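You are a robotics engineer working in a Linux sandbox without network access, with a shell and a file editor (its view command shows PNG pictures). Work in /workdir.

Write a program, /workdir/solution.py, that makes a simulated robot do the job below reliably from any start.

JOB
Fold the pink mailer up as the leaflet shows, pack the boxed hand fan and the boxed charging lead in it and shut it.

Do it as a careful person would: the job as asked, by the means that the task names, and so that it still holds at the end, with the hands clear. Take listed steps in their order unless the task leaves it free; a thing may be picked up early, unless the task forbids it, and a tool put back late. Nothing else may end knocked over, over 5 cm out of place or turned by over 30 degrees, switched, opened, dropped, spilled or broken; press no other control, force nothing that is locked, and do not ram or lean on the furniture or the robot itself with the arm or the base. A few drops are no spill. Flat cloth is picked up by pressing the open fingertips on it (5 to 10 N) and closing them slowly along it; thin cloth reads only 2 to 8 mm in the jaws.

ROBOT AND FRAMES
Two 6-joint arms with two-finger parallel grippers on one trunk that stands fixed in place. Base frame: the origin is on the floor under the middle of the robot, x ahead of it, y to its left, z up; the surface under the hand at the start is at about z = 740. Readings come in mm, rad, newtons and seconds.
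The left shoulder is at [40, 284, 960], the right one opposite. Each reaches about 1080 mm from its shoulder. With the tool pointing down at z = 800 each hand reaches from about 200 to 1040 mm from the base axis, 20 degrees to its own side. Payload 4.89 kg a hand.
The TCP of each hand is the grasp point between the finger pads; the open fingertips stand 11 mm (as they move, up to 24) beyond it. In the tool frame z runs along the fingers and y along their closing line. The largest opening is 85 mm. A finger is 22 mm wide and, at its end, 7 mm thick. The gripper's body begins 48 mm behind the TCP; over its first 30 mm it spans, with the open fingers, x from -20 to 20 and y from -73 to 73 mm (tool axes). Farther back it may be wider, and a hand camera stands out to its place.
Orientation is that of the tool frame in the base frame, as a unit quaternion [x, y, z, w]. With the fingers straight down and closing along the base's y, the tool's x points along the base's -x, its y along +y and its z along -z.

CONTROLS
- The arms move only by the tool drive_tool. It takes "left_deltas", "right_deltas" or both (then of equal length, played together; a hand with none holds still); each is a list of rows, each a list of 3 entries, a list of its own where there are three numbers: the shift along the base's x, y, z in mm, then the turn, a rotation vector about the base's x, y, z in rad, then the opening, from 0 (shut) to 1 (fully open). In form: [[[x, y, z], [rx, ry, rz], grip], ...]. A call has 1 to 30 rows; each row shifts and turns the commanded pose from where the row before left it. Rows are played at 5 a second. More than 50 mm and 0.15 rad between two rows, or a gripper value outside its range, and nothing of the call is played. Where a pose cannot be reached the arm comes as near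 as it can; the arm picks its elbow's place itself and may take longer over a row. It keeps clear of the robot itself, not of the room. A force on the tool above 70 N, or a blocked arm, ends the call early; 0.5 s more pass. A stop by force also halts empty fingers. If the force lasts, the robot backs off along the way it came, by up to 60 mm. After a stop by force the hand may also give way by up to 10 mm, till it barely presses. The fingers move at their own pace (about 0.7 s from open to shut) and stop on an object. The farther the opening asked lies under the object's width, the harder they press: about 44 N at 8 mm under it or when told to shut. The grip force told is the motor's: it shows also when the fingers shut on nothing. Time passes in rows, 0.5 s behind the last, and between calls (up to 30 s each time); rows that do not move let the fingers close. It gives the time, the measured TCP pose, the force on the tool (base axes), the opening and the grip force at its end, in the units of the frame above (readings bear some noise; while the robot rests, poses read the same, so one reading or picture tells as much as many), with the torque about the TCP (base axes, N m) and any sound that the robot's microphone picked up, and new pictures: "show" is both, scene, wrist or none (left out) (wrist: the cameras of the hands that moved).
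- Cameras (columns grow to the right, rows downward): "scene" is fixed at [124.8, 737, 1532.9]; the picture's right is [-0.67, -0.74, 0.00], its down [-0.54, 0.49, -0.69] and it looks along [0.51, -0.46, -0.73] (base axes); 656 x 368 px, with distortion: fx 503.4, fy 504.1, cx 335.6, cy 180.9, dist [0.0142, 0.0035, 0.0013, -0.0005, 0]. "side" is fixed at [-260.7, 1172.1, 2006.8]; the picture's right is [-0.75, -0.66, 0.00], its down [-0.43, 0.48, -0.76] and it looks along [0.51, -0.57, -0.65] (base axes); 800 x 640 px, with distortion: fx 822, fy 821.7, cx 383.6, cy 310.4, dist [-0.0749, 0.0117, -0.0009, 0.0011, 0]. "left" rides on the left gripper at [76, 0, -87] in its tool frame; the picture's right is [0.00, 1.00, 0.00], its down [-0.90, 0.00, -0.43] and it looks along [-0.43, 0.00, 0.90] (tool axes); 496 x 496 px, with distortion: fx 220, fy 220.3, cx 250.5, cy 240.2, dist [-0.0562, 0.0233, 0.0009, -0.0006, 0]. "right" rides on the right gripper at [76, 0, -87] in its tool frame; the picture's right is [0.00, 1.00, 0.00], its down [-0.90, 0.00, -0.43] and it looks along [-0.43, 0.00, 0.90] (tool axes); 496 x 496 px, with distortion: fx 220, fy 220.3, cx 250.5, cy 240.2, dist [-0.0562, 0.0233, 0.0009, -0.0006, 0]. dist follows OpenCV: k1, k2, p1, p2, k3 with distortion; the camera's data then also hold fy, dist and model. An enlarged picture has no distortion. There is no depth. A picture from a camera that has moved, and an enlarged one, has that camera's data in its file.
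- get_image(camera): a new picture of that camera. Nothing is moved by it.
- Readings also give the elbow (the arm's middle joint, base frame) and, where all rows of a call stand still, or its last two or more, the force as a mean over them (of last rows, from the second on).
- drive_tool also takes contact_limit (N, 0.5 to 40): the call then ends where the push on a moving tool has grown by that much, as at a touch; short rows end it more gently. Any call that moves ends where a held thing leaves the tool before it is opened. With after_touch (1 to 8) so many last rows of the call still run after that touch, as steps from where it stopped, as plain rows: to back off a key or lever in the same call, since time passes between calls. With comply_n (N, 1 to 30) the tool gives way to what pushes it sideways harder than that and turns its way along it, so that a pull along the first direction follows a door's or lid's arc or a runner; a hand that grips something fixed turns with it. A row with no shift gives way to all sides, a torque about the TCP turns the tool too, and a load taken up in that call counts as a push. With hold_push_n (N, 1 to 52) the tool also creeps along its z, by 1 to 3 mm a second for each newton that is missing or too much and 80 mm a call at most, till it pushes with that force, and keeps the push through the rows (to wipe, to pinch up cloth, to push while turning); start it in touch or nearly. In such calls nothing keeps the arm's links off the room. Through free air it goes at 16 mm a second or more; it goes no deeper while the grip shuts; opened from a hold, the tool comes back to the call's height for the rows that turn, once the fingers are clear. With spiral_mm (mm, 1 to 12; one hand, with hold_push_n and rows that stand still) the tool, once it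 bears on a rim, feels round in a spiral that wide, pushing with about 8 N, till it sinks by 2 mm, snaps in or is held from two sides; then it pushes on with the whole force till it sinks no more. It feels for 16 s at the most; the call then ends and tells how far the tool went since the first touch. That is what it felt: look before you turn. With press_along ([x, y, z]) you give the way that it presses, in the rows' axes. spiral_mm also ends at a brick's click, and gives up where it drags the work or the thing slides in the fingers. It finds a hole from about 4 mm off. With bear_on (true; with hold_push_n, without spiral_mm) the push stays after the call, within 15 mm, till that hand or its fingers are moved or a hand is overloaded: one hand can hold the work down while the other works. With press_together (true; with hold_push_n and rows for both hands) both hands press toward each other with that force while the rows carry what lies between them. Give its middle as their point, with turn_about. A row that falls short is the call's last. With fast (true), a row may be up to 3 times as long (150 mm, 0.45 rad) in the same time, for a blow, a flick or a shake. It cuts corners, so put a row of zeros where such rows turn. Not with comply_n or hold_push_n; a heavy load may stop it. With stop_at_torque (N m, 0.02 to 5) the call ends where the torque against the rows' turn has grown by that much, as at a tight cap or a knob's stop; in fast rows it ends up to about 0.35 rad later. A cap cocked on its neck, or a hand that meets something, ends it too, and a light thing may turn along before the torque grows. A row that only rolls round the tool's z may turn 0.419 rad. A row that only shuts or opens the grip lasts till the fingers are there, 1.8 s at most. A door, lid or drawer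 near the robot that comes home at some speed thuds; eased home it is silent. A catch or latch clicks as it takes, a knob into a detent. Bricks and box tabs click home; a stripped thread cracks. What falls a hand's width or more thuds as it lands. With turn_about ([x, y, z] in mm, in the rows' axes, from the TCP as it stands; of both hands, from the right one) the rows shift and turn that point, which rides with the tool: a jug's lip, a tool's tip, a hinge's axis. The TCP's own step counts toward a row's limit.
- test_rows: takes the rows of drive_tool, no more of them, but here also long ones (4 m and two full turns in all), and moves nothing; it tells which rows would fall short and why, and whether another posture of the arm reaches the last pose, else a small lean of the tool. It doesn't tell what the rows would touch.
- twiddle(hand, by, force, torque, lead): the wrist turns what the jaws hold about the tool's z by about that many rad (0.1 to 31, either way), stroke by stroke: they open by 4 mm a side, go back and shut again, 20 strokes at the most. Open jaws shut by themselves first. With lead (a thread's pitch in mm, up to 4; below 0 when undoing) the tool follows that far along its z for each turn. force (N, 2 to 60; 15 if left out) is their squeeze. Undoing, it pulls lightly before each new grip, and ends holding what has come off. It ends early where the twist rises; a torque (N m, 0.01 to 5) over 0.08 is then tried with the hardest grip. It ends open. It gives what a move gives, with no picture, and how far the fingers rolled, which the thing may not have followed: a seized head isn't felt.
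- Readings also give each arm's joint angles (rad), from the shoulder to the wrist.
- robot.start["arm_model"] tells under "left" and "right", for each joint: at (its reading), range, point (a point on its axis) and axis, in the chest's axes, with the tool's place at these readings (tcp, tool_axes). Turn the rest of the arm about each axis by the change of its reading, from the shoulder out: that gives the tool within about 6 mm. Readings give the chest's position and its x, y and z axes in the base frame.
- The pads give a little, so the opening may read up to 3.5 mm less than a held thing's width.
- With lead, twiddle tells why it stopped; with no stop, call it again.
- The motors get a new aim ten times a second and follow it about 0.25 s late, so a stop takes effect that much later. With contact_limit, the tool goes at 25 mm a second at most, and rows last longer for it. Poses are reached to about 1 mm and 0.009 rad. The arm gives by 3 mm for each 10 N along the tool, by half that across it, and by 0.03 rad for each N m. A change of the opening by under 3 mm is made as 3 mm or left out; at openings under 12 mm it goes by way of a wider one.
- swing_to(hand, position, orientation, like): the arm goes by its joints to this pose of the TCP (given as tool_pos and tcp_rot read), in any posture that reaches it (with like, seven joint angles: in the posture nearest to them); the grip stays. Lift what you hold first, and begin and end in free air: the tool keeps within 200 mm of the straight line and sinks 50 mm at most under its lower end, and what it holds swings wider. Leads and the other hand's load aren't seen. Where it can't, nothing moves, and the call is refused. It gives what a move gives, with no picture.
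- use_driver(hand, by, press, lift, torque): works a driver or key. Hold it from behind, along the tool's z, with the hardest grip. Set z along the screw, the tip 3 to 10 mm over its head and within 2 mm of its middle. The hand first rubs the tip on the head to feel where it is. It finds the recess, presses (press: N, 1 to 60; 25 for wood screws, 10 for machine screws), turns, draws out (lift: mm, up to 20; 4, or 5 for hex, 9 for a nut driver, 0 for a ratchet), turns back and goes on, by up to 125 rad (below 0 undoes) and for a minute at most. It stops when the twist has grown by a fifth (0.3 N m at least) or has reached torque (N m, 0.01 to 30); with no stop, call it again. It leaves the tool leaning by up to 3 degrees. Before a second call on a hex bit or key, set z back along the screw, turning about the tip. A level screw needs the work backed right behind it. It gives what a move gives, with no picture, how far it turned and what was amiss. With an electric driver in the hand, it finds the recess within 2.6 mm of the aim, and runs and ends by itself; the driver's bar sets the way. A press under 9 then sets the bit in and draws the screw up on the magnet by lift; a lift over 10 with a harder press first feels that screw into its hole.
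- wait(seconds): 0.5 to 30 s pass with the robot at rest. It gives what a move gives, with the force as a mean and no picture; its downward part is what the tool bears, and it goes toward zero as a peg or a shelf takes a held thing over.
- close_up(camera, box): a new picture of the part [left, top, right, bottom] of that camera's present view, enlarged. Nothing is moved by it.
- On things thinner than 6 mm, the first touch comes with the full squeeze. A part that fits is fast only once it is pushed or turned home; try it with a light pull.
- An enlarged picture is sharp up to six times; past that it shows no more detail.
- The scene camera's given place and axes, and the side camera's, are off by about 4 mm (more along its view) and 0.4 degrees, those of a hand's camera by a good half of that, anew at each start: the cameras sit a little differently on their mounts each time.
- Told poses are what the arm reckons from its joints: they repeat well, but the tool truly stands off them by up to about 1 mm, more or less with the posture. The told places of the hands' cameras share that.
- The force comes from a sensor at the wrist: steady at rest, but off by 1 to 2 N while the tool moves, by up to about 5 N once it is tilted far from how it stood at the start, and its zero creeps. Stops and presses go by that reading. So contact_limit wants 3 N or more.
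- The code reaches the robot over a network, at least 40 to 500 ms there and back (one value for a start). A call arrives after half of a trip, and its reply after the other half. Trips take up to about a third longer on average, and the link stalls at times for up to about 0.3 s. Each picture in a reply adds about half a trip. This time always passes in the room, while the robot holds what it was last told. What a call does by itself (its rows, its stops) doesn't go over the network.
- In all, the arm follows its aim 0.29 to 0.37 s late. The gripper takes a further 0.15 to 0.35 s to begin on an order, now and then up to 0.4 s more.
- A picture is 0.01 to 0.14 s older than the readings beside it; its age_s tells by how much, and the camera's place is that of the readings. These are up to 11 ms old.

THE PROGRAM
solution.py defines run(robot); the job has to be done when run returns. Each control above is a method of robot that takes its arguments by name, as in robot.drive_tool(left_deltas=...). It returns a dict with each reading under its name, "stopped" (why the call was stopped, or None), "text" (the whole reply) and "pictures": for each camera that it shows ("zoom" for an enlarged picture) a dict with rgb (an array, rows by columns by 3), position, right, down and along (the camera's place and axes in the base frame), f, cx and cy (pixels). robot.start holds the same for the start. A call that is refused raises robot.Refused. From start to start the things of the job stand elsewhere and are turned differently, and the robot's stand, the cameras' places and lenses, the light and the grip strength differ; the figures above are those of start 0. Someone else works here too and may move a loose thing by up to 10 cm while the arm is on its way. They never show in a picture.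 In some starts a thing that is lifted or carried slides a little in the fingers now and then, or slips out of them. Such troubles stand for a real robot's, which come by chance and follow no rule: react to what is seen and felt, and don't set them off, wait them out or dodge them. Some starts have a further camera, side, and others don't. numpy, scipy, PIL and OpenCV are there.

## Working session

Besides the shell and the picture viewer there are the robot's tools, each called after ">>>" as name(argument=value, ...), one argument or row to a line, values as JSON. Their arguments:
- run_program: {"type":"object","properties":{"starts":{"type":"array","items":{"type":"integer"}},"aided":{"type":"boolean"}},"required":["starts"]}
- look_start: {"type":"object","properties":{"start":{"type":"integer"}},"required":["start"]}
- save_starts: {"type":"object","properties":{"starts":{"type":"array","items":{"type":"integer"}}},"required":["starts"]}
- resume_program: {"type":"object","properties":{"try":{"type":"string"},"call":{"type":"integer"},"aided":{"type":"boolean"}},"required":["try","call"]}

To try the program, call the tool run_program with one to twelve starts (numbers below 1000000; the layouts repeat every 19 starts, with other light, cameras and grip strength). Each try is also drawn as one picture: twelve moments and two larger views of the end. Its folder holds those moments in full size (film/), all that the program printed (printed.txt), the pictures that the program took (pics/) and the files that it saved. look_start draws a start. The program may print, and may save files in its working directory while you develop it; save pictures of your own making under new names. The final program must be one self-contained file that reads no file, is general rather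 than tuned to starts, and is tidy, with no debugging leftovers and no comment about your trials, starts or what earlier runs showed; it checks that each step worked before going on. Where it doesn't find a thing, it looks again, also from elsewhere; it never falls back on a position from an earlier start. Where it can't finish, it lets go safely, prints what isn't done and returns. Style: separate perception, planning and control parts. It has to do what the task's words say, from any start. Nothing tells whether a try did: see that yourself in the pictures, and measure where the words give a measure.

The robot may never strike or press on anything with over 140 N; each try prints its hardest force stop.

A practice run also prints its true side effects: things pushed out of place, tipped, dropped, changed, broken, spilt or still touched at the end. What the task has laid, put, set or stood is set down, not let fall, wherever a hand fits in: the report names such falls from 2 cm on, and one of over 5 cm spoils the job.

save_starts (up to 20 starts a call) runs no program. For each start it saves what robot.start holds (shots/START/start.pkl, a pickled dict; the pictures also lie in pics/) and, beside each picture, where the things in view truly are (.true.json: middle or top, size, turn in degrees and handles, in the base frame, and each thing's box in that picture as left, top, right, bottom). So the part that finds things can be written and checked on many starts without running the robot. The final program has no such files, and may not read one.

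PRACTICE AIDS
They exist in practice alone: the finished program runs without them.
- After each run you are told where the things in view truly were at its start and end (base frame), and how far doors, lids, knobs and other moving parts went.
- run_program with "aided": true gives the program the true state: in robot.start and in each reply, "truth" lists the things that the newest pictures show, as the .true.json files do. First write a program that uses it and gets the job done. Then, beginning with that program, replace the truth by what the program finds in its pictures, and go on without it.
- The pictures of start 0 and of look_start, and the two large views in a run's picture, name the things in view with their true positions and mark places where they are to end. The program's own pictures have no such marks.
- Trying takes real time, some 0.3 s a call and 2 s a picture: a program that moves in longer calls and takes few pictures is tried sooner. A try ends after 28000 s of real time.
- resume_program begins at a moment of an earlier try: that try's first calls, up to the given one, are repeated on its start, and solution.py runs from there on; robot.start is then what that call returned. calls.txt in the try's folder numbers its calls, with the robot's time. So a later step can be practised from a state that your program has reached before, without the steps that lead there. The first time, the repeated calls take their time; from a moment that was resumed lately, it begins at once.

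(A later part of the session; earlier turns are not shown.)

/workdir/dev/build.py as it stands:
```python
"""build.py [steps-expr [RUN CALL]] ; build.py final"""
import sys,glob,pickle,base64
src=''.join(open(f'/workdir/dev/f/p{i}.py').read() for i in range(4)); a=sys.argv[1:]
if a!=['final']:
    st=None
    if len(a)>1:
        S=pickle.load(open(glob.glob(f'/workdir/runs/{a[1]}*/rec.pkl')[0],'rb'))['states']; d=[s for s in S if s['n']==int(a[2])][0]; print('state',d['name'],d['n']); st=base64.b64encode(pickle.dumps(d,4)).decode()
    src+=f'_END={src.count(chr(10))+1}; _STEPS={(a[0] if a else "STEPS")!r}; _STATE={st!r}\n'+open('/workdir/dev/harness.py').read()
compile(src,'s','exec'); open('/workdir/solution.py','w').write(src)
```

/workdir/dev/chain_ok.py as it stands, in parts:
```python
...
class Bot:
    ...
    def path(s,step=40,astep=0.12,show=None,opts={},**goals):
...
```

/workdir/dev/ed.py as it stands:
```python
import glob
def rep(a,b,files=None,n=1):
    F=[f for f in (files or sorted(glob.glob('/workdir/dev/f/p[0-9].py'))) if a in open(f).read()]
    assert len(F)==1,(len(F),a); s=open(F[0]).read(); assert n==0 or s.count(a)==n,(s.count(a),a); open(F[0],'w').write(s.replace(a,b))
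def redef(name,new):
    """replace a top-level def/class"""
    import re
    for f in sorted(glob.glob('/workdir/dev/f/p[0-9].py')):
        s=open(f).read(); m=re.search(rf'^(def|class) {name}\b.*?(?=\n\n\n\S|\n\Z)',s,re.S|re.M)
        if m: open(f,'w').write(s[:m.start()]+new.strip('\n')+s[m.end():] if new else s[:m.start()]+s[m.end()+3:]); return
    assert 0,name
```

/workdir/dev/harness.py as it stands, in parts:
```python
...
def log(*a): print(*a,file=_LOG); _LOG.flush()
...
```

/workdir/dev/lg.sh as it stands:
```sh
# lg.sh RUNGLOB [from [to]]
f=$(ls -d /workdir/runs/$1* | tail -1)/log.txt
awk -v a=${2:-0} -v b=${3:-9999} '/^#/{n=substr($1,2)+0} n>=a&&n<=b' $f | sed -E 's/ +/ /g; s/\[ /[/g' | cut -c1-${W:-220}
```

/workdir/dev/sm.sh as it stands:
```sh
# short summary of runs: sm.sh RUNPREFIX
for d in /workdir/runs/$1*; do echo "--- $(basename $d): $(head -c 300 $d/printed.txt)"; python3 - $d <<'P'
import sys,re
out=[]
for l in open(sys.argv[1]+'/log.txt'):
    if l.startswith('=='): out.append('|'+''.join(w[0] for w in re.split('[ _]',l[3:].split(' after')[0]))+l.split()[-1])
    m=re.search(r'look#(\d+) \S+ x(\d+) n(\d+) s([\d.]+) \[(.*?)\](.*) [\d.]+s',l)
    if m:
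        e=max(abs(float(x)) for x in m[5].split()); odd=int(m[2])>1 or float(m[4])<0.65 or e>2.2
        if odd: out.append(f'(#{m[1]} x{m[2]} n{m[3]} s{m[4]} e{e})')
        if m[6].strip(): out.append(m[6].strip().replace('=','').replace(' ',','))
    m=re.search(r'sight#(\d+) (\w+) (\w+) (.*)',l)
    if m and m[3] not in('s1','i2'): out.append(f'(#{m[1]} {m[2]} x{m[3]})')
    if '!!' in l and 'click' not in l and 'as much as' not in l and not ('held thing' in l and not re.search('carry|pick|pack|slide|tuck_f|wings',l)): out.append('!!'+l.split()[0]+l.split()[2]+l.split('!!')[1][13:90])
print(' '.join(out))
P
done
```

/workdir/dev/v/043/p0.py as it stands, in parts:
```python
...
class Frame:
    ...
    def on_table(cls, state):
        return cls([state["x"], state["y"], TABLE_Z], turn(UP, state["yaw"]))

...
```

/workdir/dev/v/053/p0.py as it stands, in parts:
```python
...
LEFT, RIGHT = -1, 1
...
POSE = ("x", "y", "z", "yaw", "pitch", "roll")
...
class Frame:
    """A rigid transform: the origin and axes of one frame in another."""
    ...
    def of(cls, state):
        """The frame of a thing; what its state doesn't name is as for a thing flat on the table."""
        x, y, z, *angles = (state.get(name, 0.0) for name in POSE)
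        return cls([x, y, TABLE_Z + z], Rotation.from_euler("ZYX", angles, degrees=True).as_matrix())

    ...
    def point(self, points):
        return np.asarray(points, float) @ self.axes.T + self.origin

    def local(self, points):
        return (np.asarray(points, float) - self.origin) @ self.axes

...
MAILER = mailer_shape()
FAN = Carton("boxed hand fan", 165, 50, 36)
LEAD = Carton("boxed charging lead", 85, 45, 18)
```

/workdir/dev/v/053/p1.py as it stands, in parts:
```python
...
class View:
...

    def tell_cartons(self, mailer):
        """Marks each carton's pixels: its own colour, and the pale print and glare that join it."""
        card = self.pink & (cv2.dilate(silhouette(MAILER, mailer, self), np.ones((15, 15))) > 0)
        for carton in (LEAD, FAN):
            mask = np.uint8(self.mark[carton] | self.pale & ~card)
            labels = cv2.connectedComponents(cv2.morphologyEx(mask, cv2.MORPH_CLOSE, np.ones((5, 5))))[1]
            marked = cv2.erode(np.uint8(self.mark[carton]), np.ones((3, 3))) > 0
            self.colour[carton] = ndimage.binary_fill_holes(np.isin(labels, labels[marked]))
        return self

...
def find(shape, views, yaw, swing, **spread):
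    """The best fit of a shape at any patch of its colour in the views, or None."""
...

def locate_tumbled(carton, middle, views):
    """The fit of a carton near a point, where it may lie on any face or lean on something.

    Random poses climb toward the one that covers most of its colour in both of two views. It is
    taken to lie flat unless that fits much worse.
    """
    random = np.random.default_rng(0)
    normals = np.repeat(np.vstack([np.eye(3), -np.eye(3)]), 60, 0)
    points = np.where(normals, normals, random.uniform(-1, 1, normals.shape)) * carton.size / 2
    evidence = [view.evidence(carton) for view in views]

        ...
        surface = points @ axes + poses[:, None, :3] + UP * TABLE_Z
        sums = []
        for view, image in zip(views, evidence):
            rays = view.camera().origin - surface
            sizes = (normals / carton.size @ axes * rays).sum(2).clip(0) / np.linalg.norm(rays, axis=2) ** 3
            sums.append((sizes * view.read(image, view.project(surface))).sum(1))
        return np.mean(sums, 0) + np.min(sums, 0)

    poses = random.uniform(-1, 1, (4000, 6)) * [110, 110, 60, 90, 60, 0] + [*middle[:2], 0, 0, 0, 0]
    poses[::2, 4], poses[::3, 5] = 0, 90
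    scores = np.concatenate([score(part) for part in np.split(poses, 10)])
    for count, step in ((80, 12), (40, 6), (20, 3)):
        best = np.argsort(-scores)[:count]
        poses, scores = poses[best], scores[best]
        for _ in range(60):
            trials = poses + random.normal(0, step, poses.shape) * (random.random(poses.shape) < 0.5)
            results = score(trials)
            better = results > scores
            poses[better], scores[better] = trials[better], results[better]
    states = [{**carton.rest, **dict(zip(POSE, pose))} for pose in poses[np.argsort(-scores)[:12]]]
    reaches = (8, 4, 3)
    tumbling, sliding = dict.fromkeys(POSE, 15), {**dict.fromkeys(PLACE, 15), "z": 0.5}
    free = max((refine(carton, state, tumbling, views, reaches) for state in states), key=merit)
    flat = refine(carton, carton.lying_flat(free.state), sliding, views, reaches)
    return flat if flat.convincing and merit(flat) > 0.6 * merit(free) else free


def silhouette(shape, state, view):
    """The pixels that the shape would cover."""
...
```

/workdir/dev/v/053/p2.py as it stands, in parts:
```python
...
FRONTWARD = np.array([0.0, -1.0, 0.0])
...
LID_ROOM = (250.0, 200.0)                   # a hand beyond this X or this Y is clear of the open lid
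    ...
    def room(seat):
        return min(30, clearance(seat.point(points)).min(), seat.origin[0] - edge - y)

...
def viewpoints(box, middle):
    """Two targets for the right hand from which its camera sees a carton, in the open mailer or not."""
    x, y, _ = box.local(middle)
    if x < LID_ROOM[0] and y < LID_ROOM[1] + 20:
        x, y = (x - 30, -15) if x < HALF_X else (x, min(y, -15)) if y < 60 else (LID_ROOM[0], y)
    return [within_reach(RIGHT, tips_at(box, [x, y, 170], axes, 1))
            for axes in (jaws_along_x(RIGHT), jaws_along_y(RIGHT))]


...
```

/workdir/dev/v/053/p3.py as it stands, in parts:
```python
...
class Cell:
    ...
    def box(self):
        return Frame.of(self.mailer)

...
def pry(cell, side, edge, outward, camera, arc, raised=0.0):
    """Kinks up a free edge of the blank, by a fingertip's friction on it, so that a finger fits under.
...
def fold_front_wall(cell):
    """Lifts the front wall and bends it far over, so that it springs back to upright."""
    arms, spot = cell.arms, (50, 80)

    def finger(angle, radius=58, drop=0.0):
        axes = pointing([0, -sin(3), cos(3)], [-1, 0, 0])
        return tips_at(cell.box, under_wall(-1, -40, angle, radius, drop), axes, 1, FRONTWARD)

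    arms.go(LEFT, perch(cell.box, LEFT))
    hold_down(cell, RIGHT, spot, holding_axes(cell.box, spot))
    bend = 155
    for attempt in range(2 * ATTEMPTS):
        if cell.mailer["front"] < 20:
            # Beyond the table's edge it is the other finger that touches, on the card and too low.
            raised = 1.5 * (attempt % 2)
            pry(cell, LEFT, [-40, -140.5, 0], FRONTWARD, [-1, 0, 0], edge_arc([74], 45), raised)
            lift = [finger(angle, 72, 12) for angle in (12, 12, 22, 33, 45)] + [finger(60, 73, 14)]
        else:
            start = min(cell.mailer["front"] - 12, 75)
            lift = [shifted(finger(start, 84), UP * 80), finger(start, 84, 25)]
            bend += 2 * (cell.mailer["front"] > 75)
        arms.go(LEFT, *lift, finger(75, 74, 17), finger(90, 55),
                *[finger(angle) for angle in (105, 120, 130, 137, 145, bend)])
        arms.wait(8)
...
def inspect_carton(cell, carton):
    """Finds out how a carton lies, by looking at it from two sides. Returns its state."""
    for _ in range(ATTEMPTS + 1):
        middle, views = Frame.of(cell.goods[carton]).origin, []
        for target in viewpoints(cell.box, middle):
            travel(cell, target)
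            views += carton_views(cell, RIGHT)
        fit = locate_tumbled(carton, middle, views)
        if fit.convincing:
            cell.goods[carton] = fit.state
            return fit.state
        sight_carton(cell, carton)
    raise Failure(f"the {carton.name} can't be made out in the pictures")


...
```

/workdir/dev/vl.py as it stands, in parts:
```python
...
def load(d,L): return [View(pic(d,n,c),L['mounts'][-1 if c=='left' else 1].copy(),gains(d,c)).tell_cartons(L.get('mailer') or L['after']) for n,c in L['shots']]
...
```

```bash
cd /workdir/dev; cat > /tmp/e.py <<'E'
import sys; sys.path.insert(0,'/workdir/dev')
from ed import *
rep('''    arms, spot = cell.arms, (50, 80)
''','''    arms, spot, edge = cell.arms, (50, 80), [-40, -140.5, 0]
''')
rep('''        if cell.mailer["front"] < 20:
            # Beyond the table's edge it is the other finger that touches, on the card and too low.
            raised = 1.5 * (attempt % 2)
            pry(cell, LEFT, [-40, -140.5, 0], FRONTWARD,''','''        if cell.mailer["front"] < 55:
            # Beyond the table's edge it is the other finger that touches, on the card and too low.
            overhangs = cell.box.point(edge)[0] < cell.room.edge - 5
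            raised = 1.5 * ((attempt + overhangs) % 2)
            pry(cell, LEFT, edge, FRONTWARD,''')
rep('''        """Marks each carton's pixels: its own colour, and the pale print and glare that join it."""
        card = self.pink & (cv2.dilate(silhouette(MAILER, mailer, self), np.ones((15, 15))) > 0)
        for carton in (LEAD, FAN):
            mask = np.uint8(self.mark[carton] | self.pale & ~card)
''','''        """Marks each carton's pixels: its own colour, and the pale print and glare that join it."""
        on_mailer = cv2.dilate(silhouette(MAILER, mailer, self), np.ones((15, 15))) > 0
        pale = self.pale & np.where(on_mailer, ~self.pink, self.on_table())
        for carton in (LEAD, FAN):
            mask = np.uint8(self.mark[carton] | pale)
''')
rep('''    def tell_cartons(self, mailer):''','''    def on_table(self):
        """The pixels within the outline of the table's green mat, which leaves out the pale wall and floor."""
        mask = np.zeros(self.green.shape, np.uint8)
        mat = cv2.findNonZero(cv2.morphologyEx(np.uint8(self.green), cv2.MORPH_OPEN, np.ones((21, 21))))
        if mat is not None:
            cv2.fillConvexPoly(mask, cv2.convexHull(mat), 1)
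        return mask > 0

    def tell_cartons(self, mailer):''')
rep('''def locate_tumbled(carton, middle, views):
    """The fit of a carton near a point, where it may lie on any face or lean on something.
''','''def locate_tumbled(carton, last, views):
    """The fit of a carton near its last state, where it may lie on any face or lean on something.
''')
rep('[*middle[:2], 0, 0, 0, 0]','[last["x"], last["y"], 0, 0, 0, 0]')
rep('''    states = [{**carton.rest, **dict(zip(POSE, pose))} for pose in poses[np.argsort(-scores)[:12]]]
''','''    states = [last] + [{**last, **dict(zip(POSE, pose))} for pose in poses[np.argsort(-scores)[:12]]]
''')
rep('''        middle, views = Frame.of(cell.goods[carton]).origin, []
        for target in viewpoints(cell.box, middle):
''','''        views = []
        for target in viewpoints(cell.box, Frame.of(cell.goods[carton]).origin):
''')
rep('locate_tumbled(carton, middle, views)','locate_tumbled(carton, cell.goods[carton], views)')
rep('''    x, y, _ = box.local(middle)
''','''    x, y, _ = box.local(middle)
    y -= np.clip(y - LID_ROOM[1] - 30, 0, 60)
''')
E
python3 /tmp/e.py; awk 'length>110{print FILENAME":"FNR": "length": "$0}' f/p*.py
cat > t8.py <<'E'
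"""t8.py RUNPREFIX.. : re-fits the recorded carton inspections"""
import sys; from vl import *
from multiprocessing import Pool
def one(a):
    d,L=a; c={FAN.name:FAN,LEAD.name:LEAD}[L['shape']]; sh=L['shots'][5:7] if len(L['shots'])==20 else L['shots'][-2:]
    if L['by'][0]=='s':
        if len(L['shots'])==1 or 1: V=load(d,dict(L,shots=L['shots'][:1])); f=find(c,V,0,90)
        if not f: return (0,0,99,d[14:],L['shots'][0][0],c.name[-4:],'s')
    else: f=locate_tumbled(c,L['before'] if len(L['shots'])==2 else L['after'],load(d,dict(L,shots=sh)))
    return (round(float(f.share),2),f.matched,round(float(np.linalg.norm(Frame.of(f.state).origin-L['truth']['centre'])),1),d[14:],sh[-1][0],c.name[-4:],L['by'][0])
J=[(d,L) for p in sys.argv[1:] for d in sorted(glob.glob(f'/workdir/runs/{p}*')) for L in pickle.load(open(d+'/rec.pkl','rb'))['sights']]
with Pool(4) as p: R=p.map(one,J)
print(len(R),'median share',np.median([r[0] for r in R])); print(*sorted(R)[:5],sep='\n'); print('worst error',*sorted(R,key=lambda r:-r[2])[:4],sep='\n'); print([r for r in R if '215' in r[3]][-2:])
E
OMP_NUM_THREADS=1 python3 t8.py 049 050 053; python3 build.py "STEPS[:2]"
```

```text
f/p1.py:46: 111:         """The pixels within the outline of the table's green mat, which leaves out the pale wall and floor."""
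149 median share 0.85
(0, 0, 99, '053_start215', 311, ' fan', 's')
(0, 0, 99, '053_start215', 325, ' fan', 's')
(0, 0, 99, '053_start215', 339, ' fan', 's')
(0, 0, 99, '053_start215', 353, ' fan', 's')
(0.63, 51, 5.8, '053_start205', 217, 'lead', 's')
worst error
(0, 0, 99, '053_start215', 311, ' fan', 's')
(0, 0, 99, '053_start215', 325, ' fan', 's')
(0, 0, 99, '053_start215', 339, ' fan', 's')
(0, 0, 99, '053_start215', 353, ' fan', 's')
[(0, 0, 99, '053_start215', 353, ' fan', 's'), (0.91, 201, 0.2, '053_start215', 322, ' fan', 'i')]
```

>>> run_program(
  starts=[219,3,232,237],
  aided=true,
)

```text
start 219: the program ran to its end; ended at 80 s after 41 calls; force stops 0; side effects: none; picture: runs/054_start219/film.png
truly, at the start (base frame, mm): pink mailer middle [670.0, 133.0, 741.0], turned -98.0 degrees; boxed hand fan middle [713.0, -230.0, 758.0], turned -113.0 degrees; pink mailer inside top [674.0, 133.0, 743.0], turned -98.0 degrees; boxed charging lead middle [909.0, -132.0, 749.0], turned -103.0 degrees; pink mailer left front ear middle [586.0, 281.0, 741.0], turned to -0.0 degrees (shut 90.0, open 0.0); pink mailer front wall middle [567.0, 147.0, 741.0], turned to 0.0 degrees (shut 90.0, open 0.0); pink mailer left outer wall middle [690.0, 278.0, 741.0], turned to 0.0 degrees (shut 90.0, open 0.0); pink mailer left wall top middle [695.0, 318.0, 741.0], turned to 0.0 degrees (shut 90.0, open 0.0); electric cross screwdriver middle [713.0, -571.0, 899.0], turned 0.0 degrees; pink mailer right inner wall middle [640.0, -92.0, 741.0], turned to 0.0 degrees (shut 90.0, open 0.0); pink mailer left inner wall middle [701.0, 358.0, 741.0], turned to 0.0 degrees (shut 90.0, open 0.0); pink mailer right front ear middle [551.0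, 13.0, 741.0], turned to -0.0 degrees (shut 90.0, open 0.0); pink mailer left back ear middle [790.0, 253.0, 741.0], turned to 0.0 degrees (shut 90.0, open 0.0); pink mailer back wall middle [774.0, 119.0, 741.0], turned to -0.0 degrees (shut 90.0, open 0.0); pink mailer right wall top middle [645.0, -52.0, 741.0], turned to 0.0 degrees (shut 90.0, open 0.0); way bar (green end pushed in: it drives in; red: o middle [713.0, -576.0, 848.0], slid to 5.0 (shut -5.0, open 5.0)
truly, at the end (base frame, mm): pink mailer middle [671.0, 133.0, 742.0], turned -98.0 degrees; boxed hand fan middle [713.0, -230.0, 758.0], turned -113.0 degrees; pink mailer inside top [675.0, 133.0, 743.0], turned -98.0 degrees; boxed charging lead middle [909.0, -132.0, 749.0], turned -103.0 degrees; pink mailer left front ear middle [614.0, 276.0, 777.0], turned to -14.5 degrees (shut 90.0, open 0.0); pink mailer front wall middle [604.0, 142.0, 779.0], turned to 87.5 degrees (shut 90.0, open 0.0); pink mailer left outer wall middle [691.0, 278.0, 742.0], turned to 0.0 degrees (shut 90.0, open 0.0); pink mailer right inner wall middle [640.0, -92.0, 742.0], turned to -0.0 degrees (shut 90.0, open 0.0); pink mailer left wall top middle [696.0, 318.0, 742.0], turned to -0.0 degrees (shut 90.0, open 0.0); pink mailer right front ear middle [578.0, 11.0, 777.0], turned to -14.5 degrees (shut 90.0, open 0.0); pink mailer right wall top middle [646.0, -52.0, 742.0], turned to -0.0 degrees (shut 90.0, open 0.0); pink mailer left inner wall middle [702.0, 358.0, 742.0], turned to -0.0 degrees (shut 90.0, open 0.0); pink mailer right outer wall middle [651.0, -11.0, 742.0], turned to 0.0 degrees (shut 90.0, open 0.0); pink mailer left back ear middle [791.0, 253.0, 742.0], turned to 0.0 degrees (shut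 90.0, open 0.0); pink mailer right back ear middle [754.0, -15.0, 742.0], turned to 0.1 degrees (shut 90.0, open 0.0); pink mailer back wall middle [774.0, 119.0, 742.0], turned to -0.0 degrees (shut 90.0, open 0.0)
truly, parts that move: pink mailer left front ear turns from 90 (shut) to 0 (open) degrees: -0 at the start, -31.6 to -0 on the way, -14.5 at the end; pink mailer front wall turns from 90 (shut) to 0 (open) degrees: 0 at the start, 0 to 148.1 on the way, 87.5 at the end; pink mailer left outer wall turns from 90 (shut) to 0 (open) degrees: 0 at the start, 0 to 0.1 on the way, 0 at the end; pink mailer left wall top turns from 90 (shut) to 0 (open) degrees: 0 at the start, 0 to 0 on the way, -0 at the end; pink mailer right inner wall turns from 90 (shut) to 0 (open) degrees: 0 at the start, 0 to 0 on the way, -0 at the end; pink mailer left inner wall turns from 90 (shut) to 0 (open) degrees: 0 at the start, 0 to 0 on the way, -0 at the end; pink mailer right front ear turns from 90 (shut) to 0 (open) degrees: -0 at the start, -31.6 to -0 on the way, -14.5 at the end; pink mailer left back ear turns from 90 (shut) to 0 (open) degrees: 0 at the start, 0 to 0 on the way, 0 at the end
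The mailer is folded, packed and shut.

start 3: the program ran to its end; ended at 83 s after 41 calls; force stops 0; side effects: none; picture: runs/054_start3/film.png
truly, at the start (base frame, mm): pink mailer middle [589.0, 142.0, 741.0], turned -85.0 degrees; boxed hand fan middle [652.0, -192.0, 758.0], turned 171.0 degrees; pink mailer inside top [593.0, 142.0, 743.0], turned -85.0 degrees; boxed charging lead middle [903.0, -57.0, 749.0], turned 30.0 degrees; electric cross screwdriver middle [613.0, -471.0, 899.0], turned 0.0 degrees; cross screwdriver middle [698.0, -471.0, 841.0], turned 0.0 degrees; way bar (green end pushed in: it drives in; red: o middle [613.0, -476.0, 848.0], slid to 5.0 (shut -5.0, open 5.0); pink mailer left outer wall middle [576.0, 287.0, 741.0], turned to -0.0 degrees (shut 90.0, open 0.0); pink mailer left back ear middle [680.0, 285.0, 741.0], turned to 0.0 degrees (shut 90.0, open 0.0); pink mailer left wall top middle [573.0, 328.0, 741.0], turned to 0.0 degrees (shut 90.0, open 0.0); pink mailer left inner wall middle [569.0, 368.0, 741.0], turned to 0.0 degrees (shut 90.0, open 0.0); electric cross screwdriver shaft middle [613.0, -470.0, 795.0], turned to -0.0 degrees (shut 0.0, open 360.0); pink mailer right inner wall middle [609.0, -85.0, 741.0], turned to 0.0 degrees (shut 90.0, open 0.0); pink mailer back wall middle [693.0, 151.0, 741.0], turned to -0.0 degrees (shut 90.0, open 0.0); pink mailer left front ear middle [475.0, 267.0, 741.0], turned to -0.0 degrees (shut 90.0, open 0.0); pink mailer left lid wing middle [784.0, 284.0, 741.0], turned to 0.0 degrees (shut 90.0, open 0.0)
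truly, at the end (base frame, mm): pink mailer middle [590.0, 142.0, 742.0], turned -85.0 degrees; boxed hand fan middle [652.0, -192.0, 758.0], turned 171.0 degrees; pink mailer inside top [594.0, 142.0, 743.0], turned -85.0 degrees; boxed charging lead middle [903.0, -57.0, 749.0], turned 30.0 degrees; pink mailer left front ear middle [503.0, 269.0, 777.0], turned to -16.5 degrees (shut 90.0, open 0.0); pink mailer front wall middle [522.0, 136.0, 779.0], turned to 88.0 degrees (shut 90.0, open 0.0); pink mailer left outer wall middle [578.0, 287.0, 742.0], turned to 0.0 degrees (shut 90.0, open 0.0); pink mailer right inner wall middle [609.0, -84.0, 742.0], turned to -0.0 degrees (shut 90.0, open 0.0); pink mailer left wall top middle [574.0, 328.0, 742.0], turned to -0.0 degrees (shut 90.0, open 0.0); pink mailer right front ear middle [525.0, 2.0, 777.0], turned to -16.5 degrees (shut 90.0, open 0.0); pink mailer left inner wall middle [571.0, 368.0, 742.0], turned to -0.0 degrees (shut 90.0, open 0.0); pink mailer right wall top middle [605.0, -44.0, 742.0], turned to -0.0 degrees (shut 90.0, open 0.0); pink mailer right outer wall middle [602.0, -4.0, 742.0], turned to 0.0 degrees (shut 90.0, open 0.0); pink mailer left back ear middle [681.0, 285.0, 742.0], turned to 0.0 degrees (shut 90.0, open 0.0); pink mailer right back ear middle [703.0, 16.0, 742.0], turned to 0.1 degrees (shut 90.0, open 0.0); electric cross screwdriver middle [613.0, -471.0, 899.0], turned 0.0 degrees
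truly, parts that move: way bar (green end pushed in: it drives in; red: o slides from -5 (shut) to 5 (open) mm: 5 at the start, 5 to 5 on the way, 5 at the end; pink mailer left outer wall turns from 90 (shut) to 0 (open) degrees: -0 at the start, -0 to 0.1 on the way, 0 at the end; pink mailer left back ear turns from 90 (shut) to 0 (open) degrees: 0 at the start, 0 to 0 on the way, 0 at the end; pink mailer left wall top turns from 90 (shut) to 0 (open) degrees: 0 at the start, 0 to 0 on the way, -0 at the end; pink mailer left inner wall turns from 90 (shut) to 0 (open) degrees: 0 at the start, 0 to 0 on the way, -0 at the end; electric cross screwdriver shaft turns from 0 (shut) to 360 (open) degrees: -0 at the start, -0 to -0 on the way, -0 at the end; pink mailer right inner wall turns from 90 (shut) to 0 (open) degrees: 0 at the start, 0 to 0 on the way, -0 at the end; pink mailer back wall turns from 90 (shut) to 0 (open) degrees: -0 at the start, -0 to -0 on the way, -0 at the end
The mailer is folded, packed and shut.

start 232: the program ran to its end; ended at 72 s after 41 calls; force stops 0; side effects: none; picture: runs/054_start232/film.png
truly, at the start (base frame, mm): pink mailer middle [674.0, 67.0, 741.0], turned -86.0 degrees; boxed hand fan middle [914.0, -215.0, 758.0], turned -177.0 degrees; pink mailer inside top [678.0, 67.0, 743.0], turned -86.0 degrees; boxed charging lead middle [673.0, -284.0, 749.0], turned 114.0 degrees; pink mailer left front ear middle [562.0, 195.0, 741.0], turned to -0.0 degrees (shut 90.0, open 0.0); pink mailer front wall middle [571.0, 60.0, 741.0], turned to 0.0 degrees (shut 90.0, open 0.0); pink mailer left outer wall middle [664.0, 213.0, 741.0], turned to -0.0 degrees (shut 90.0, open 0.0); pink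 mailer left wall top middle [661.0, 253.0, 741.0], turned to 0.0 degrees (shut 90.0, open 0.0); pink mailer right inner wall middle [690.0, -159.0, 741.0], turned to 0.0 degrees (shut 90.0, open 0.0); pink mailer left inner wall middle [658.0, 294.0, 741.0], turned to 0.0 degrees (shut 90.0, open 0.0); pink mailer left back ear middle [767.0, 209.0, 741.0], turned to 0.0 degrees (shut 90.0, open 0.0); pink mailer right wall top middle [687.0, -119.0, 741.0], turned to 0.0 degrees (shut 90.0, open 0.0); pink mailer back wall middle [778.0, 74.0, 741.0], turned to -0.0 degrees (shut 90.0, open 0.0); pink mailer right front ear middle [581.0, -75.0, 741.0], turned to -0.0 degrees (shut 90.0, open 0.0); pink mailer right outer wall middle [684.0, -79.0, 741.0], turned to -0.0 degrees (shut 90.0, open 0.0); electric cross screwdriver middle [713.0, -621.0, 899.0], turned 0.0 degrees
truly, at the end (base frame, mm): pink mailer middle [675.0, 67.0, 742.0], turned -86.0 degrees; boxed hand fan middle [914.0, -215.0, 758.0], turned -177.0 degrees; pink mailer inside top [679.0, 68.0, 743.0], turned -86.0 degrees; boxed charging lead middle [673.0, -284.0, 749.0], turned 114.0 degrees; pink mailer left front ear middle [591.0, 197.0, 777.0], turned to -13.8 degrees (shut 90.0, open 0.0); pink mailer front wall middle [607.0, 63.0, 779.0], turned to 87.3 degrees (shut 90.0, open 0.0); pink mailer left outer wall middle [666.0, 213.0, 742.0], turned to 0.0 degrees (shut 90.0, open 0.0); pink mailer right inner wall middle [690.0, -159.0, 742.0], turned to -0.0 degrees (shut 90.0, open 0.0); pink mailer left wall top middle [663.0, 254.0, 742.0], turned to -0.0 degrees (shut 90.0, open 0.0); pink mailer right front ear middle [609.0, -71.0, 777.0], turned to -13.8 degrees (shut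 90.0, open 0.0); pink mailer right wall top middle [688.0, -119.0, 742.0], turned to -0.0 degrees (shut 90.0, open 0.0); pink mailer left inner wall middle [661.0, 294.0, 742.0], turned to -0.0 degrees (shut 90.0, open 0.0); pink mailer right outer wall middle [685.0, -78.0, 742.0], turned to 0.0 degrees (shut 90.0, open 0.0); pink mailer left back ear middle [769.0, 209.0, 742.0], turned to 0.0 degrees (shut 90.0, open 0.0); pink mailer right back ear middle [787.0, -61.0, 742.0], turned to 0.1 degrees (shut 90.0, open 0.0); pink mailer back wall middle [779.0, 74.0, 742.0], turned to -0.0 degrees (shut 90.0, open 0.0)
truly, parts that move: pink mailer left front ear turns from 90 (shut) to 0 (open) degrees: -0 at the start, -30.5 to -0 on the way, -13.8 at the end; pink mailer front wall turns from 90 (shut) to 0 (open) degrees: 0 at the start, 0 to 147.9 on the way, 87.3 at the end; pink mailer left outer wall turns from 90 (shut) to 0 (open) degrees: -0 at the start, -0 to 0.1 on the way, 0 at the end; pink mailer left wall top turns from 90 (shut) to 0 (open) degrees: 0 at the start, 0 to 0 on the way, -0 at the end; pink mailer right inner wall turns from 90 (shut) to 0 (open) degrees: 0 at the start, 0 to 0 on the way, -0 at the end; pink mailer left inner wall turns from 90 (shut) to 0 (open) degrees: 0 at the start, 0 to 0 on the way, -0 at the end; pink mailer left back ear turns from 90 (shut) to 0 (open) degrees: 0 at the start, 0 to 0 on the way, 0 at the end; pink mailer right wall top turns from 90 (shut) to 0 (open) degrees: 0 at the start, 0 to 0 on the way, -0 at the end
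The mailer is folded, packed and shut.

start 237: the program ran to its end; ended at 83 s after 41 calls; force stops 0; side effects: none; picture: runs/054_start237/film.png
truly, at the start (base frame, mm): pink mailer middle [631.0, 104.0, 741.0], turned -91.0 degrees; boxed hand fan middle [778.0, -234.0, 758.0], turned -87.0 degrees; pink mailer inside top [635.0, 104.0, 743.0], turned -91.0 degrees; boxed charging lead middle [874.0, -177.0, 749.0], turned -83.0 degrees; pink mailer right inner wall middle [629.0, -123.0, 741.0], turned to 0.0 degrees (shut 90.0, open 0.0); pink mailer right wall top middle [630.0, -83.0, 741.0], turned to 0.0 degrees (shut 90.0, open 0.0); pink mailer left front ear middle [530.0, 240.0, 741.0], turned to -0.0 degrees (shut 90.0, open 0.0); pink mailer right outer wall middle [630.0, -42.0, 741.0], turned to -0.0 degrees (shut 90.0, open 0.0); electric cross screwdriver middle [663.0, -571.0, 899.0], turned 0.0 degrees; pink mailer front wall middle [527.0, 105.0, 741.0], turned to 0.0 degrees (shut 90.0, open 0.0); pink mailer right front ear middle [527.0, -30.0, 741.0], turned to -0.0 degrees (shut 90.0, open 0.0); pink mailer left outer wall middle [632.0, 250.0, 741.0], turned to -0.0 degrees (shut 90.0, open 0.0); way bar (green end pushed in: it drives in; red: o middle [663.0, -576.0, 848.0], slid to 5.0 (shut -5.0, open 5.0); pink mailer left wall top middle [633.0, 291.0, 741.0], turned to 0.0 degrees (shut 90.0, open 0.0); pink mailer right back ear middle [733.0, -32.0, 741.0], turned to 0.0 degrees (shut 90.0, open 0.0); pink mailer left inner wall middle [633.0, 331.0, 741.0], turned to 0.0 degrees (shut 90.0, open 0.0)
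truly, at the end (base frame, mm): pink mailer middle [632.0, 104.0, 742.0], turned -91.0 degrees; boxed hand fan middle [778.0, -234.0, 758.0], turned -87.0 degrees; pink mailer inside top [636.0, 104.0, 743.0], turned -91.0 degrees; boxed charging lead middle [874.0, -177.0, 749.0], turned -83.0 degrees; pink mailer left front ear middle [557.0, 239.0, 777.0], turned to -17.3 degrees (shut 90.0, open 0.0); pink mailer front wall middle [564.0, 105.0, 779.0], turned to 88.2 degrees (shut 90.0, open 0.0); pink mailer left outer wall middle [634.0, 250.0, 742.0], turned to 0.0 degrees (shut 90.0, open 0.0); pink mailer right inner wall middle [629.0, -123.0, 742.0], turned to -0.0 degrees (shut 90.0, open 0.0); pink mailer left wall top middle [634.0, 291.0, 742.0], turned to -0.0 degrees (shut 90.0, open 0.0); pink mailer right front ear middle [554.0, -28.0, 777.0], turned to -17.3 degrees (shut 90.0, open 0.0); pink mailer right wall top middle [630.0, -83.0, 742.0], turned to -0.0 degrees (shut 90.0, open 0.0); pink mailer left inner wall middle [635.0, 331.0, 742.0], turned to -0.0 degrees (shut 90.0, open 0.0); pink mailer right outer wall middle [630.0, -42.0, 742.0], turned to 0.0 degrees (shut 90.0, open 0.0); pink mailer left back ear middle [736.0, 238.0, 742.0], turned to 0.0 degrees (shut 90.0, open 0.0); pink mailer right back ear middle [733.0, -32.0, 742.0], turned to 0.1 degrees (shut 90.0, open 0.0); pink mailer back wall middle [736.0, 103.0, 742.0], turned to -0.0 degrees (shut 90.0, open 0.0)
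truly, parts that move: pink mailer right inner wall turns from 90 (shut) to 0 (open) degrees: 0 at the start, 0 to 0 on the way, -0 at the end; pink mailer right wall top turns from 90 (shut) to 0 (open) degrees: 0 at the start, 0 to 0 on the way, -0 at the end; pink mailer left front ear turns from 90 (shut) to 0 (open) degrees: -0 at the start, -36.6 to -0 on the way, -17.3 at the end; pink mailer right outer wall turns from 90 (shut) to 0 (open) degrees: -0 at the start, -0 to -0 on the way, 0 at the end; pink mailer front wall turns from 90 (shut) to 0 (open) degrees: 0 at the start, 0 to 149.3 on the way, 88.2 at the end; pink mailer right front ear turns from 90 (shut) to 0 (open) degrees: -0 at the start, -36.6 to -0 on the way, -17.3 at the end; pink mailer left outer wall turns from 90 (shut) to 0 (open) degrees: -0 at the start, -0 to 0.1 on the way, 0 at the end; way bar (green end pushed in: it drives in; red: o slides from -5 (shut) to 5 (open) mm: 5 at the start, 5 to 5 on the way, 5 at the end
The mailer is folded, packed and shut.
```

```bash
cd /workdir/dev; cat > /tmp/e.py <<'E'
import sys; sys.path.insert(0,'/workdir/dev')
from ed import *
rep("The pixels within the outline of the table's green mat, which leaves out the pale wall and floor.","The pixels within the outline of the green mat, which leaves out the pale wall and floor.")
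E
python3 /tmp/e.py; cat >> harness.py <<'E'
_DUD=[]; _pry=pry
def pry(cell,*a):
    if _DUD and _DUD.pop(0): log('== test dud',f'after #{cell.robot.n}'); return _pry(cell,*a[:5],8.0)
    return _pry(cell,*a)
def dud(*a): return (('dud',lambda cell:_DUD.extend(a)),)
E
bash sm.sh 053 | grep -v '^---' | grep -oE '\(#[0-9]+ (x[2-9]|fan|lead)[^)]*\)|!![^|]*|\|pu#[0-9]+' | tr '\n' ' ' | cut -c1-1800; python3 build.py "dud(1,0,1,0,1,0,1,0)+STEPS[:6]"
```

```text
|pu#243 |pu#285 |pu#301 |pu#250 |pu#292 |pu#250 |pu#292 |pu#251 |pu#293 |pu#308 |pu#248 |pu#290 |pu#246 |pu#288 |pu#242 !!#250carry:1472'stopped in row 4 (right hand): the held thing left the tool; the commanded p  |pu#270 |pu#312 |pu#248 |pu#290 |pu#250 |pu#292 (#316 fan xs3) (#330 fan xs3) (#344 fan xs3) (#358 fan xs3) (#358 fan xi20) |pu#248 |pu#290 |pu#247 |pu#289 
```

>>> run_program(
  starts=[219,220,221],
  aided=true,
)

```text
start 219: the program ran to its end; ended at 613 s after 296 calls; force stops 0; side effects: none; picture: runs/055_start219/film.png
truly, at the start (base frame, mm): pink mailer middle [670.0, 133.0, 741.0], turned -98.0 degrees; boxed hand fan middle [713.0, -230.0, 758.0], turned -113.0 degrees; pink mailer inside top [674.0, 133.0, 743.0], turned -98.0 degrees; boxed charging lead middle [909.0, -132.0, 749.0], turned -103.0 degrees; pink mailer left front ear middle [586.0, 281.0, 741.0], turned to -0.0 degrees (shut 90.0, open 0.0); pink mailer front wall middle [567.0, 147.0, 741.0], turned to 0.0 degrees (shut 90.0, open 0.0); pink mailer left outer wall middle [690.0, 278.0, 741.0], turned to 0.0 degrees (shut 90.0, open 0.0); pink mailer left wall top middle [695.0, 318.0, 741.0], turned to 0.0 degrees (shut 90.0, open 0.0); electric cross screwdriver middle [713.0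, -571.0, 899.0], turned 0.0 degrees; pink mailer right inner wall middle [640.0, -92.0, 741.0], turned to 0.0 degrees (shut 90.0, open 0.0); pink mailer left inner wall middle [701.0, 358.0, 741.0], turned to 0.0 degrees (shut 90.0, open 0.0); pink mailer right front ear middle [551.0, 13.0, 741.0], turned to -0.0 degrees (shut 90.0, open 0.0); pink mailer left back ear middle [790.0, 253.0, 741.0], turned to 0.0 degrees (shut 90.0, open 0.0); pink mailer back wall middle [774.0, 119.0, 741.0], turned to -0.0 degrees (shut 90.0, open 0.0); pink mailer right wall top middle [645.0, -52.0, 741.0], turned to 0.0 degrees (shut 90.0, open 0.0); way bar (green end pushed in: it drives in; red: o middle [713.0, -576.0, 848.0], slid to 5.0 (shut -5.0, open 5.0)
truly, at the end (base frame, mm): pink mailer middle [605.0, 191.0, 741.0], turned -89.0 degrees; boxed hand fan middle [713.0, -230.0, 758.0], turned -113.0 degrees; pink mailer inside top [609.0, 191.0, 743.0], turned -89.0 degrees; boxed charging lead middle [909.0, -132.0, 749.0], turned -103.0 degrees; pink mailer right lid wing middle [684.0, 67.0, 881.0], turned to -0.2 degrees (shut 90.0, open 0.0); pink mailer left lid wing middle [681.0, 318.0, 881.0], turned to 0.0 degrees (shut 90.0, open 0.0); pink mailer tuck flap middle [692.0, 192.0, 979.0], turned to 9.1 degrees (shut 90.0, open 0.0); pink mailer right wall top middle [607.0, 86.0, 817.0], turned to 89.4 degrees (shut 90.0, open 0.0); pink mailer left wall top middle [604.0, 296.0, 816.0], turned to 91.6 degrees (shut 90.0, open 0.0); pink mailer lid middle [682.0, 192.0, 881.0], turned to -7.8 degrees (shut 90.0, open 0.0); pink mailer right outer wall middle [607.0, 83.0, 779.0], turned to 89.6 degrees (shut 90.0, open 0.0); pink mailer left outer wall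 middle [604.0, 300.0, 779.0], turned to 89.6 degrees (shut 90.0, open 0.0); pink mailer right back ear middle [643.0, 87.0, 778.0], turned to 89.6 degrees (shut 90.0, open 0.0); pink mailer right inner wall middle [607.0, 90.0, 780.0], turned to 90.1 degrees (shut 90.0, open 0.0); pink mailer left back ear middle [640.0, 297.0, 778.0], turned to 89.6 degrees (shut 90.0, open 0.0); pink mailer left inner wall middle [604.0, 293.0, 779.0], turned to 87.8 degrees (shut 90.0, open 0.0)
truly, parts that move: pink mailer left front ear turns from 90 (shut) to 0 (open) degrees: -0 at the start, -32.5 to 152.9 on the way, 89.6 at the end; pink mailer front wall turns from 90 (shut) to 0 (open) degrees: 0 at the start, 0 to 148.3 on the way, 89.2 at the end; pink mailer left outer wall turns from 90 (shut) to 0 (open) degrees: 0 at the start, -0.3 to 90.3 on the way, 89.6 at the end; pink mailer left wall top turns from 90 (shut) to 0 (open) degrees: 0 at the start, -0.8 to 98.8 on the way, 91.6 at the end; pink mailer right inner wall turns from 90 (shut) to 0 (open) degrees: 0 at the start, 0 to 109.9 on the way, 90.1 at the end; pink mailer left inner wall turns from 90 (shut) to 0 (open) degrees: 0 at the start, 0 to 100 on the way, 87.8 at the end; pink mailer right front ear turns from 90 (shut) to 0 (open) degrees: -0 at the start, -32.5 to 153.9 on the way, 89.6 at the end; pink mailer left back ear turns from 90 (shut) to 0 (open) degrees: 0 at the start, -29.3 to 150.8 on the way, 89.6 at the end
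The mailer is folded, packed and shut.

start 220: the program ran to its end; ended at 237 s after 118 calls; force stops 0; side effects: none; picture: runs/055_start220/film.png
truly, at the start (base frame, mm): pink mailer middle [691.0, 200.0, 741.0], turned -64.0 degrees; boxed hand fan middle [625.0, -52.0, 758.0], turned -40.0 degrees; pink mailer inside top [694.0, 202.0, 743.0], turned -64.0 degrees; boxed charging lead middle [784.0, -134.0, 749.0], turned -145.0 degrees; pink mailer left front ear middle [540.0, 278.0, 741.0], turned to -0.0 degrees (shut 90.0, open 0.0); pink mailer left wall top middle [610.0, 369.0, 741.0], turned to 0.0 degrees (shut 90.0, open 0.0); pink mailer left outer wall middle [628.0, 332.0, 741.0], turned to -0.0 degrees (shut 90.0, open 0.0); pink mailer left inner wall middle [593.0, 405.0, 741.0], turned to 0.0 degrees (shut 90.0, open 0.0); pink mailer front wall middle [597.0, 155.0, 741.0], turned to 0.0 degrees (shut 90.0, open 0.0); pink mailer left back ear middle [725.0, 366.0, 741.0], turned to 0.0 degrees (shut 90.0, open 0.0); electric cross screwdriver middle [663.0, -421.0, 899.0], turned 0.0 degrees; pink mailer right front ear middle [656.0, 34.0, 741.0], turned to -0.0 degrees (shut 90.0, open 0.0); pink mailer back wall middle [785.0, 245.0, 741.0], turned to -0.0 degrees (shut 90.0, open 0.0); way bar (green end pushed in: it drives in; red: o middle [663.0, -426.0, 848.0], slid to 5.0 (shut -5.0, open 5.0); cross screwdriver middle [748.0, -421.0, 841.0], turned 0.0 degrees; electric cross screwdriver shaft middle [663.0, -420.0, 795.0], turned to -0.0 degrees (shut 0.0, open 360.0)
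truly, at the end (base frame, mm): pink mailer middle [691.0, 200.0, 742.0], turned -64.0 degrees; boxed hand fan middle [625.0, -52.0, 758.0], turned -40.0 degrees; pink mailer inside top [695.0, 202.0, 743.0], turned -64.0 degrees; boxed charging lead middle [784.0, -134.0, 749.0], turned -145.0 degrees; pink mailer right back ear middle [842.0, 123.0, 742.0], turned to 0.1 degrees (shut 90.0, open 0.0); pink mailer right outer wall middle [755.0, 68.0, 742.0], turned to 0.0 degrees (shut 90.0, open 0.0); pink mailer back wall middle [785.0, 245.0, 742.0], turned to -0.0 degrees (shut 90.0, open 0.0); pink mailer right wall top middle [772.0, 32.0, 742.0], turned to -0.0 degrees (shut 90.0, open 0.0); pink mailer right lid wing middle [932.0, 177.0, 742.0], turned to 0.1 degrees (shut 90.0, open 0.0); pink mailer right inner wall middle [790.0, -5.0, 742.0], turned to -0.0 degrees (shut 90.0, open 0.0); pink mailer lid middle [878.0, 289.0, 742.0], turned to 0.0 degrees (shut 90.0, open 0.0); pink mailer right front ear middle [657.0, 34.0, 742.0], turned to 0.0 degrees (shut 90.0, open 0.0); pink mailer front wall middle [598.0, 155.0, 742.0], turned to -0.0 degrees (shut 90.0, open 0.0); pink mailer left back ear middle [726.0, 366.0, 742.0], turned to 0.0 degrees (shut 90.0, open 0.0); pink mailer left outer wall middle [628.0, 332.0, 742.0], turned to 0.0 degrees (shut 90.0, open 0.0); pink mailer tuck flap middle [967.0, 332.0, 742.0], turned to -0.0 degrees (shut 90.0, open 0.0)
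truly, parts that move: pink mailer left front ear turns from 90 (shut) to 0 (open) degrees: -0 at the start, -0 to -0 on the way, -0 at the end; pink mailer left wall top turns from 90 (shut) to 0 (open) degrees: 0 at the start, 0 to 0 on the way, -0 at the end; pink mailer left outer wall turns from 90 (shut) to 0 (open) degrees: -0 at the start, -0 to -0 on the way, 0 at the end; pink mailer left inner wall turns from 90 (shut) to 0 (open) degrees: 0 at the start, 0 to 0 on the way, 0 at the end; pink mailer front wall turns from 90 (shut) to 0 (open) degrees: 0 at the start, 0 to 0.2 on the way, -0 at the end; pink mailer left back ear turns from 90 (shut) to 0 (open) degrees: 0 at the start, 0 to 0 on the way, 0 at the end; pink mailer right front ear turns from 90 (shut) to 0 (open) degrees: -0 at the start, -0 to -0 on the way, 0 at the end; pink mailer back wall turns from 90 (shut) to 0 (open) degrees: -0 at the start, -0 to -0 on the way, -0 at the end
Stopped: the front wall doesn't stand up. Not done: fold the front wall up; make room to fold; fold the back wall up; fold the ears in; roll the side walls over.

start 221: the program ran to its end; ended at 730 s after 328 calls; force stops 0; side effects: none; picture: runs/055_start221/film.png
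truly, at the start (base frame, mm): pink mailer middle [603.0, 268.0, 741.0], turned -104.0 degrees; boxed hand fan middle [526.0, -90.0, 758.0], turned 26.0 degrees; pink mailer inside top [607.0, 267.0, 743.0], turned -104.0 degrees; boxed charging lead middle [756.0, -99.0, 749.0], turned -48.0 degrees; pink mailer left front ear middle [537.0, 425.0, 741.0], turned to -0.0 degrees (shut 90.0, open 0.0); pink mailer front wall middle [502.0, 294.0, 741.0], turned to 0.0 degrees (shut 90.0, open 0.0); pink mailer left outer wall middle [639.0, 410.0, 741.0], turned to -0.0 degrees (shut 90.0, open 0.0); pink mailer left wall top middle [649.0, 449.0, 741.0], turned to 0.0 degrees (shut 90.0, open 0.0); pink mailer left inner wall middle [659.0, 488.0, 741.0], turned to 0.0 degrees (shut 90.0, open 0.0); pink mailer left back ear middle [736.0, 374.0, 741.0], turned to 0.0 degrees (shut 90.0, open 0.0); pink mailer right front ear middle [470.0, 163.0, 741.0], turned to -0.0 degrees (shut 90.0, open 0.0); pink mailer back wall middle [704.0, 243.0, 741.0], turned to -0.0 degrees (shut 90.0, open 0.0); pink mailer right outer wall middle [567.0, 127.0, 741.0], turned to -0.0 degrees (shut 90.0, open 0.0); pink mailer right inner wall middle [547.0, 48.0, 741.0], turned to 0.0 degrees (shut 90.0, open 0.0); electric cross screwdriver middle [563.0, -421.0, 899.0], turned 0.0 degrees; pink mailer right wall top middle [557.0, 87.0, 741.0], turned to 0.0 degrees (shut 90.0, open 0.0)
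truly, at the end (base frame, mm): pink mailer middle [564.0, 273.0, 741.0], turned -90.0 degrees; boxed hand fan middle [526.0, -90.0, 758.0], turned 26.0 degrees; pink mailer inside top [568.0, 273.0, 743.0], turned -90.0 degrees; boxed charging lead middle [756.0, -99.0, 749.0], turned -48.0 degrees; pink mailer right lid wing middle [643.0, 148.0, 881.0], turned to 0.3 degrees (shut 90.0, open 0.0); pink mailer left lid wing middle [642.0, 398.0, 881.0], turned to 0.0 degrees (shut 90.0, open 0.0); pink mailer tuck flap middle [651.0, 273.0, 979.0], turned to 10.8 degrees (shut 90.0, open 0.0); pink mailer right wall top middle [565.0, 167.0, 817.0], turned to 88.9 degrees (shut 90.0, open 0.0); pink mailer left wall top middle [564.0, 378.0, 817.0], turned to 90.0 degrees (shut 90.0, open 0.0); pink mailer lid middle [642.0, 273.0, 881.0], turned to -7.7 degrees (shut 90.0, open 0.0); pink mailer right outer wall middle [565.0, 164.0, 779.0], turned to 89.6 degrees (shut 90.0, open 0.0); pink mailer left outer wall middle [564.0, 381.0, 779.0], turned to 89.6 degrees (shut 90.0, open 0.0); pink mailer right back ear middle [602.0, 168.0, 778.0], turned to 89.6 degrees (shut 90.0, open 0.0); pink mailer right inner wall middle [565.0, 171.0, 780.0], turned to 90.6 degrees (shut 90.0, open 0.0); pink mailer left back ear middle [601.0, 378.0, 778.0], turned to 89.6 degrees (shut 90.0, open 0.0); pink mailer left inner wall middle [564.0, 374.0, 780.0], turned to 89.5 degrees (shut 90.0, open 0.0)
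truly, parts that move: pink mailer left front ear turns from 90 (shut) to 0 (open) degrees: -0 at the start, -34.9 to 155.6 on the way, 89.6 at the end; pink mailer front wall turns from 90 (shut) to 0 (open) degrees: 0 at the start, 0 to 148.9 on the way, 89.1 at the end; pink mailer left outer wall turns from 90 (shut) to 0 (open) degrees: -0 at the start, -0 to 90.3 on the way, 89.6 at the end; pink mailer left wall top turns from 90 (shut) to 0 (open) degrees: 0 at the start, -0.8 to 99 on the way, 90 at the end; pink mailer left inner wall turns from 90 (shut) to 0 (open) degrees: 0 at the start, 0 to 107 on the way, 89.5 at the end; pink mailer left back ear turns from 90 (shut) to 0 (open) degrees: 0 at the start, -40.6 to 153 on the way, 89.6 at the end; pink mailer right front ear turns from 90 (shut) to 0 (open) degrees: -0 at the start, -34.9 to 153.3 on the way, 89.6 at the end; pink mailer back wall turns from 90 (shut) to 0 (open) degrees: -0 at the start, -0 to 151.3 on the way, 89 at the end
The mailer is folded, packed and shut.
```

```bash
cd /workdir/dev; bash sm.sh 055 | cut -c1-900; W=110 bash lg.sh 055_start220 35 64 | grep -E 'pry|look'
```

```text
--- 055_start219: The mailer is folded, packed and shut.
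|ftm#0 |ftfwu#8 |td#18 F1/-0 F88/88 |mrtf#53 |ftbwu#66 (#75 x1 n131 s0.53 e0.9) |td#75 B6/-0,L-10/0?,F88/88 B89/88?,L4/5,F87/87? |ftei#119 |fe-#119 B73/73?,L5/5,F88/88?,lB91/89,lF90/90 |fe1#143 B74/74?,L4/5,F84/85?,rB91/89,rF89/91 |sw#158 B86/87?,L-8/-7?,F87/88? |rtswo#172 |fsw1#172 |td#172 rW-1/0,rI0/1 rW39/39,rI17/16 |rsf1#204 |fsw-#230 |td#230 lW0/0?,lI-3/1 lW40/39?,lI15/14 |rsf-#262 L-8/-8?
--- 055_start220: Stopped: the front wall doesn't stand up. Not done: fold the front wall up; make room to fold; fold the back wall up; fold the ears in; roll the side walls over.
|ftm#0 |ftfwu#8 |td#18 F38/-0 F38/-0 |td#50 F39/-0 F38/-0 |td#82 F38/-0 F38/-0
--- 055_start221: The mailer is folded, packed and shut.
|ftm#0 |ftfwu#8 |td#18 F-0/-0 F-0/-0 |td#50 F-0/-0 F-0/-0 |td#82 F-0/-0 F87/88 |mrtf#118 |ftbwu#131 |td#140 B1/-0,L-2/0?,F87/88 B89/89?,L-1/0,F84/85? |ftei#184 |fe-#184 B75/75?,L-1/0,F88/88?,lB91/90,lF90/93 |fe1#208 B69/70?,L-0/0,F88/88?,rB91/89,rF90/90 |sw#223 B88/87?,L-6/-7?,F88/89? |rtswo#237 |fsw1#237 rW38/37,rI14/18 |rsf1#253 |fsw-#279 lW39/38?,lI17/14 |rsf-#295 L-4/-7?
 look#38 approach:1035 x1 n162 s0.70 [-1.3 -0.1 -0.8] 0.1s
#39 68 pry:1135 L[-42 -106 6][0 0 0]g85.3 
#40 71 pry:1137 L[-41 -106 2][1 0 1]g85.3 
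#41 73 pry:1143 L[-41 -98 3][2 -4 1]g85.3 
#42 74 pry:1146 L[-41 -94 5][0 -2 4]g85.3 
#43 76 pry:1147 L[-42 -74 54][0 0 0]g85.3 
#44 78 pry:1148 L[-42 -105 6][0 0 0]g85.3 
 look#50 fold_front_wall:1195 x1 n303 s0.80 [0.1 -0.7 -0.6] F=38/-0 0.2s
 look#54 approach:1035 x1 n160 s0.70 [-1. -0.3 -0.7] 0.1s
#55 101 pry:1135 L[-41 -106 7][0 0 0]g85.3 
#56 104 pry:1137 L[-42 -106 2][-1 1 2]g85.3 
#57 106 pry:1143 L[-41 -97 10][0 0 0]g85.3 
#58 107 pry:1146 L[-41 -93 9][0 0 0]g85.3 
#59 109 pry:1147 L[-41 -73 60][0 0 0]g85.3 
#60 111 pry:1148 L[-41 -105 6][0 0 0]g85.3 
 look#66 fold_front_wall:1195 x1 n306 s0.81 [0.1 -0.6 -0.6] F=39/-0 0.3s
```

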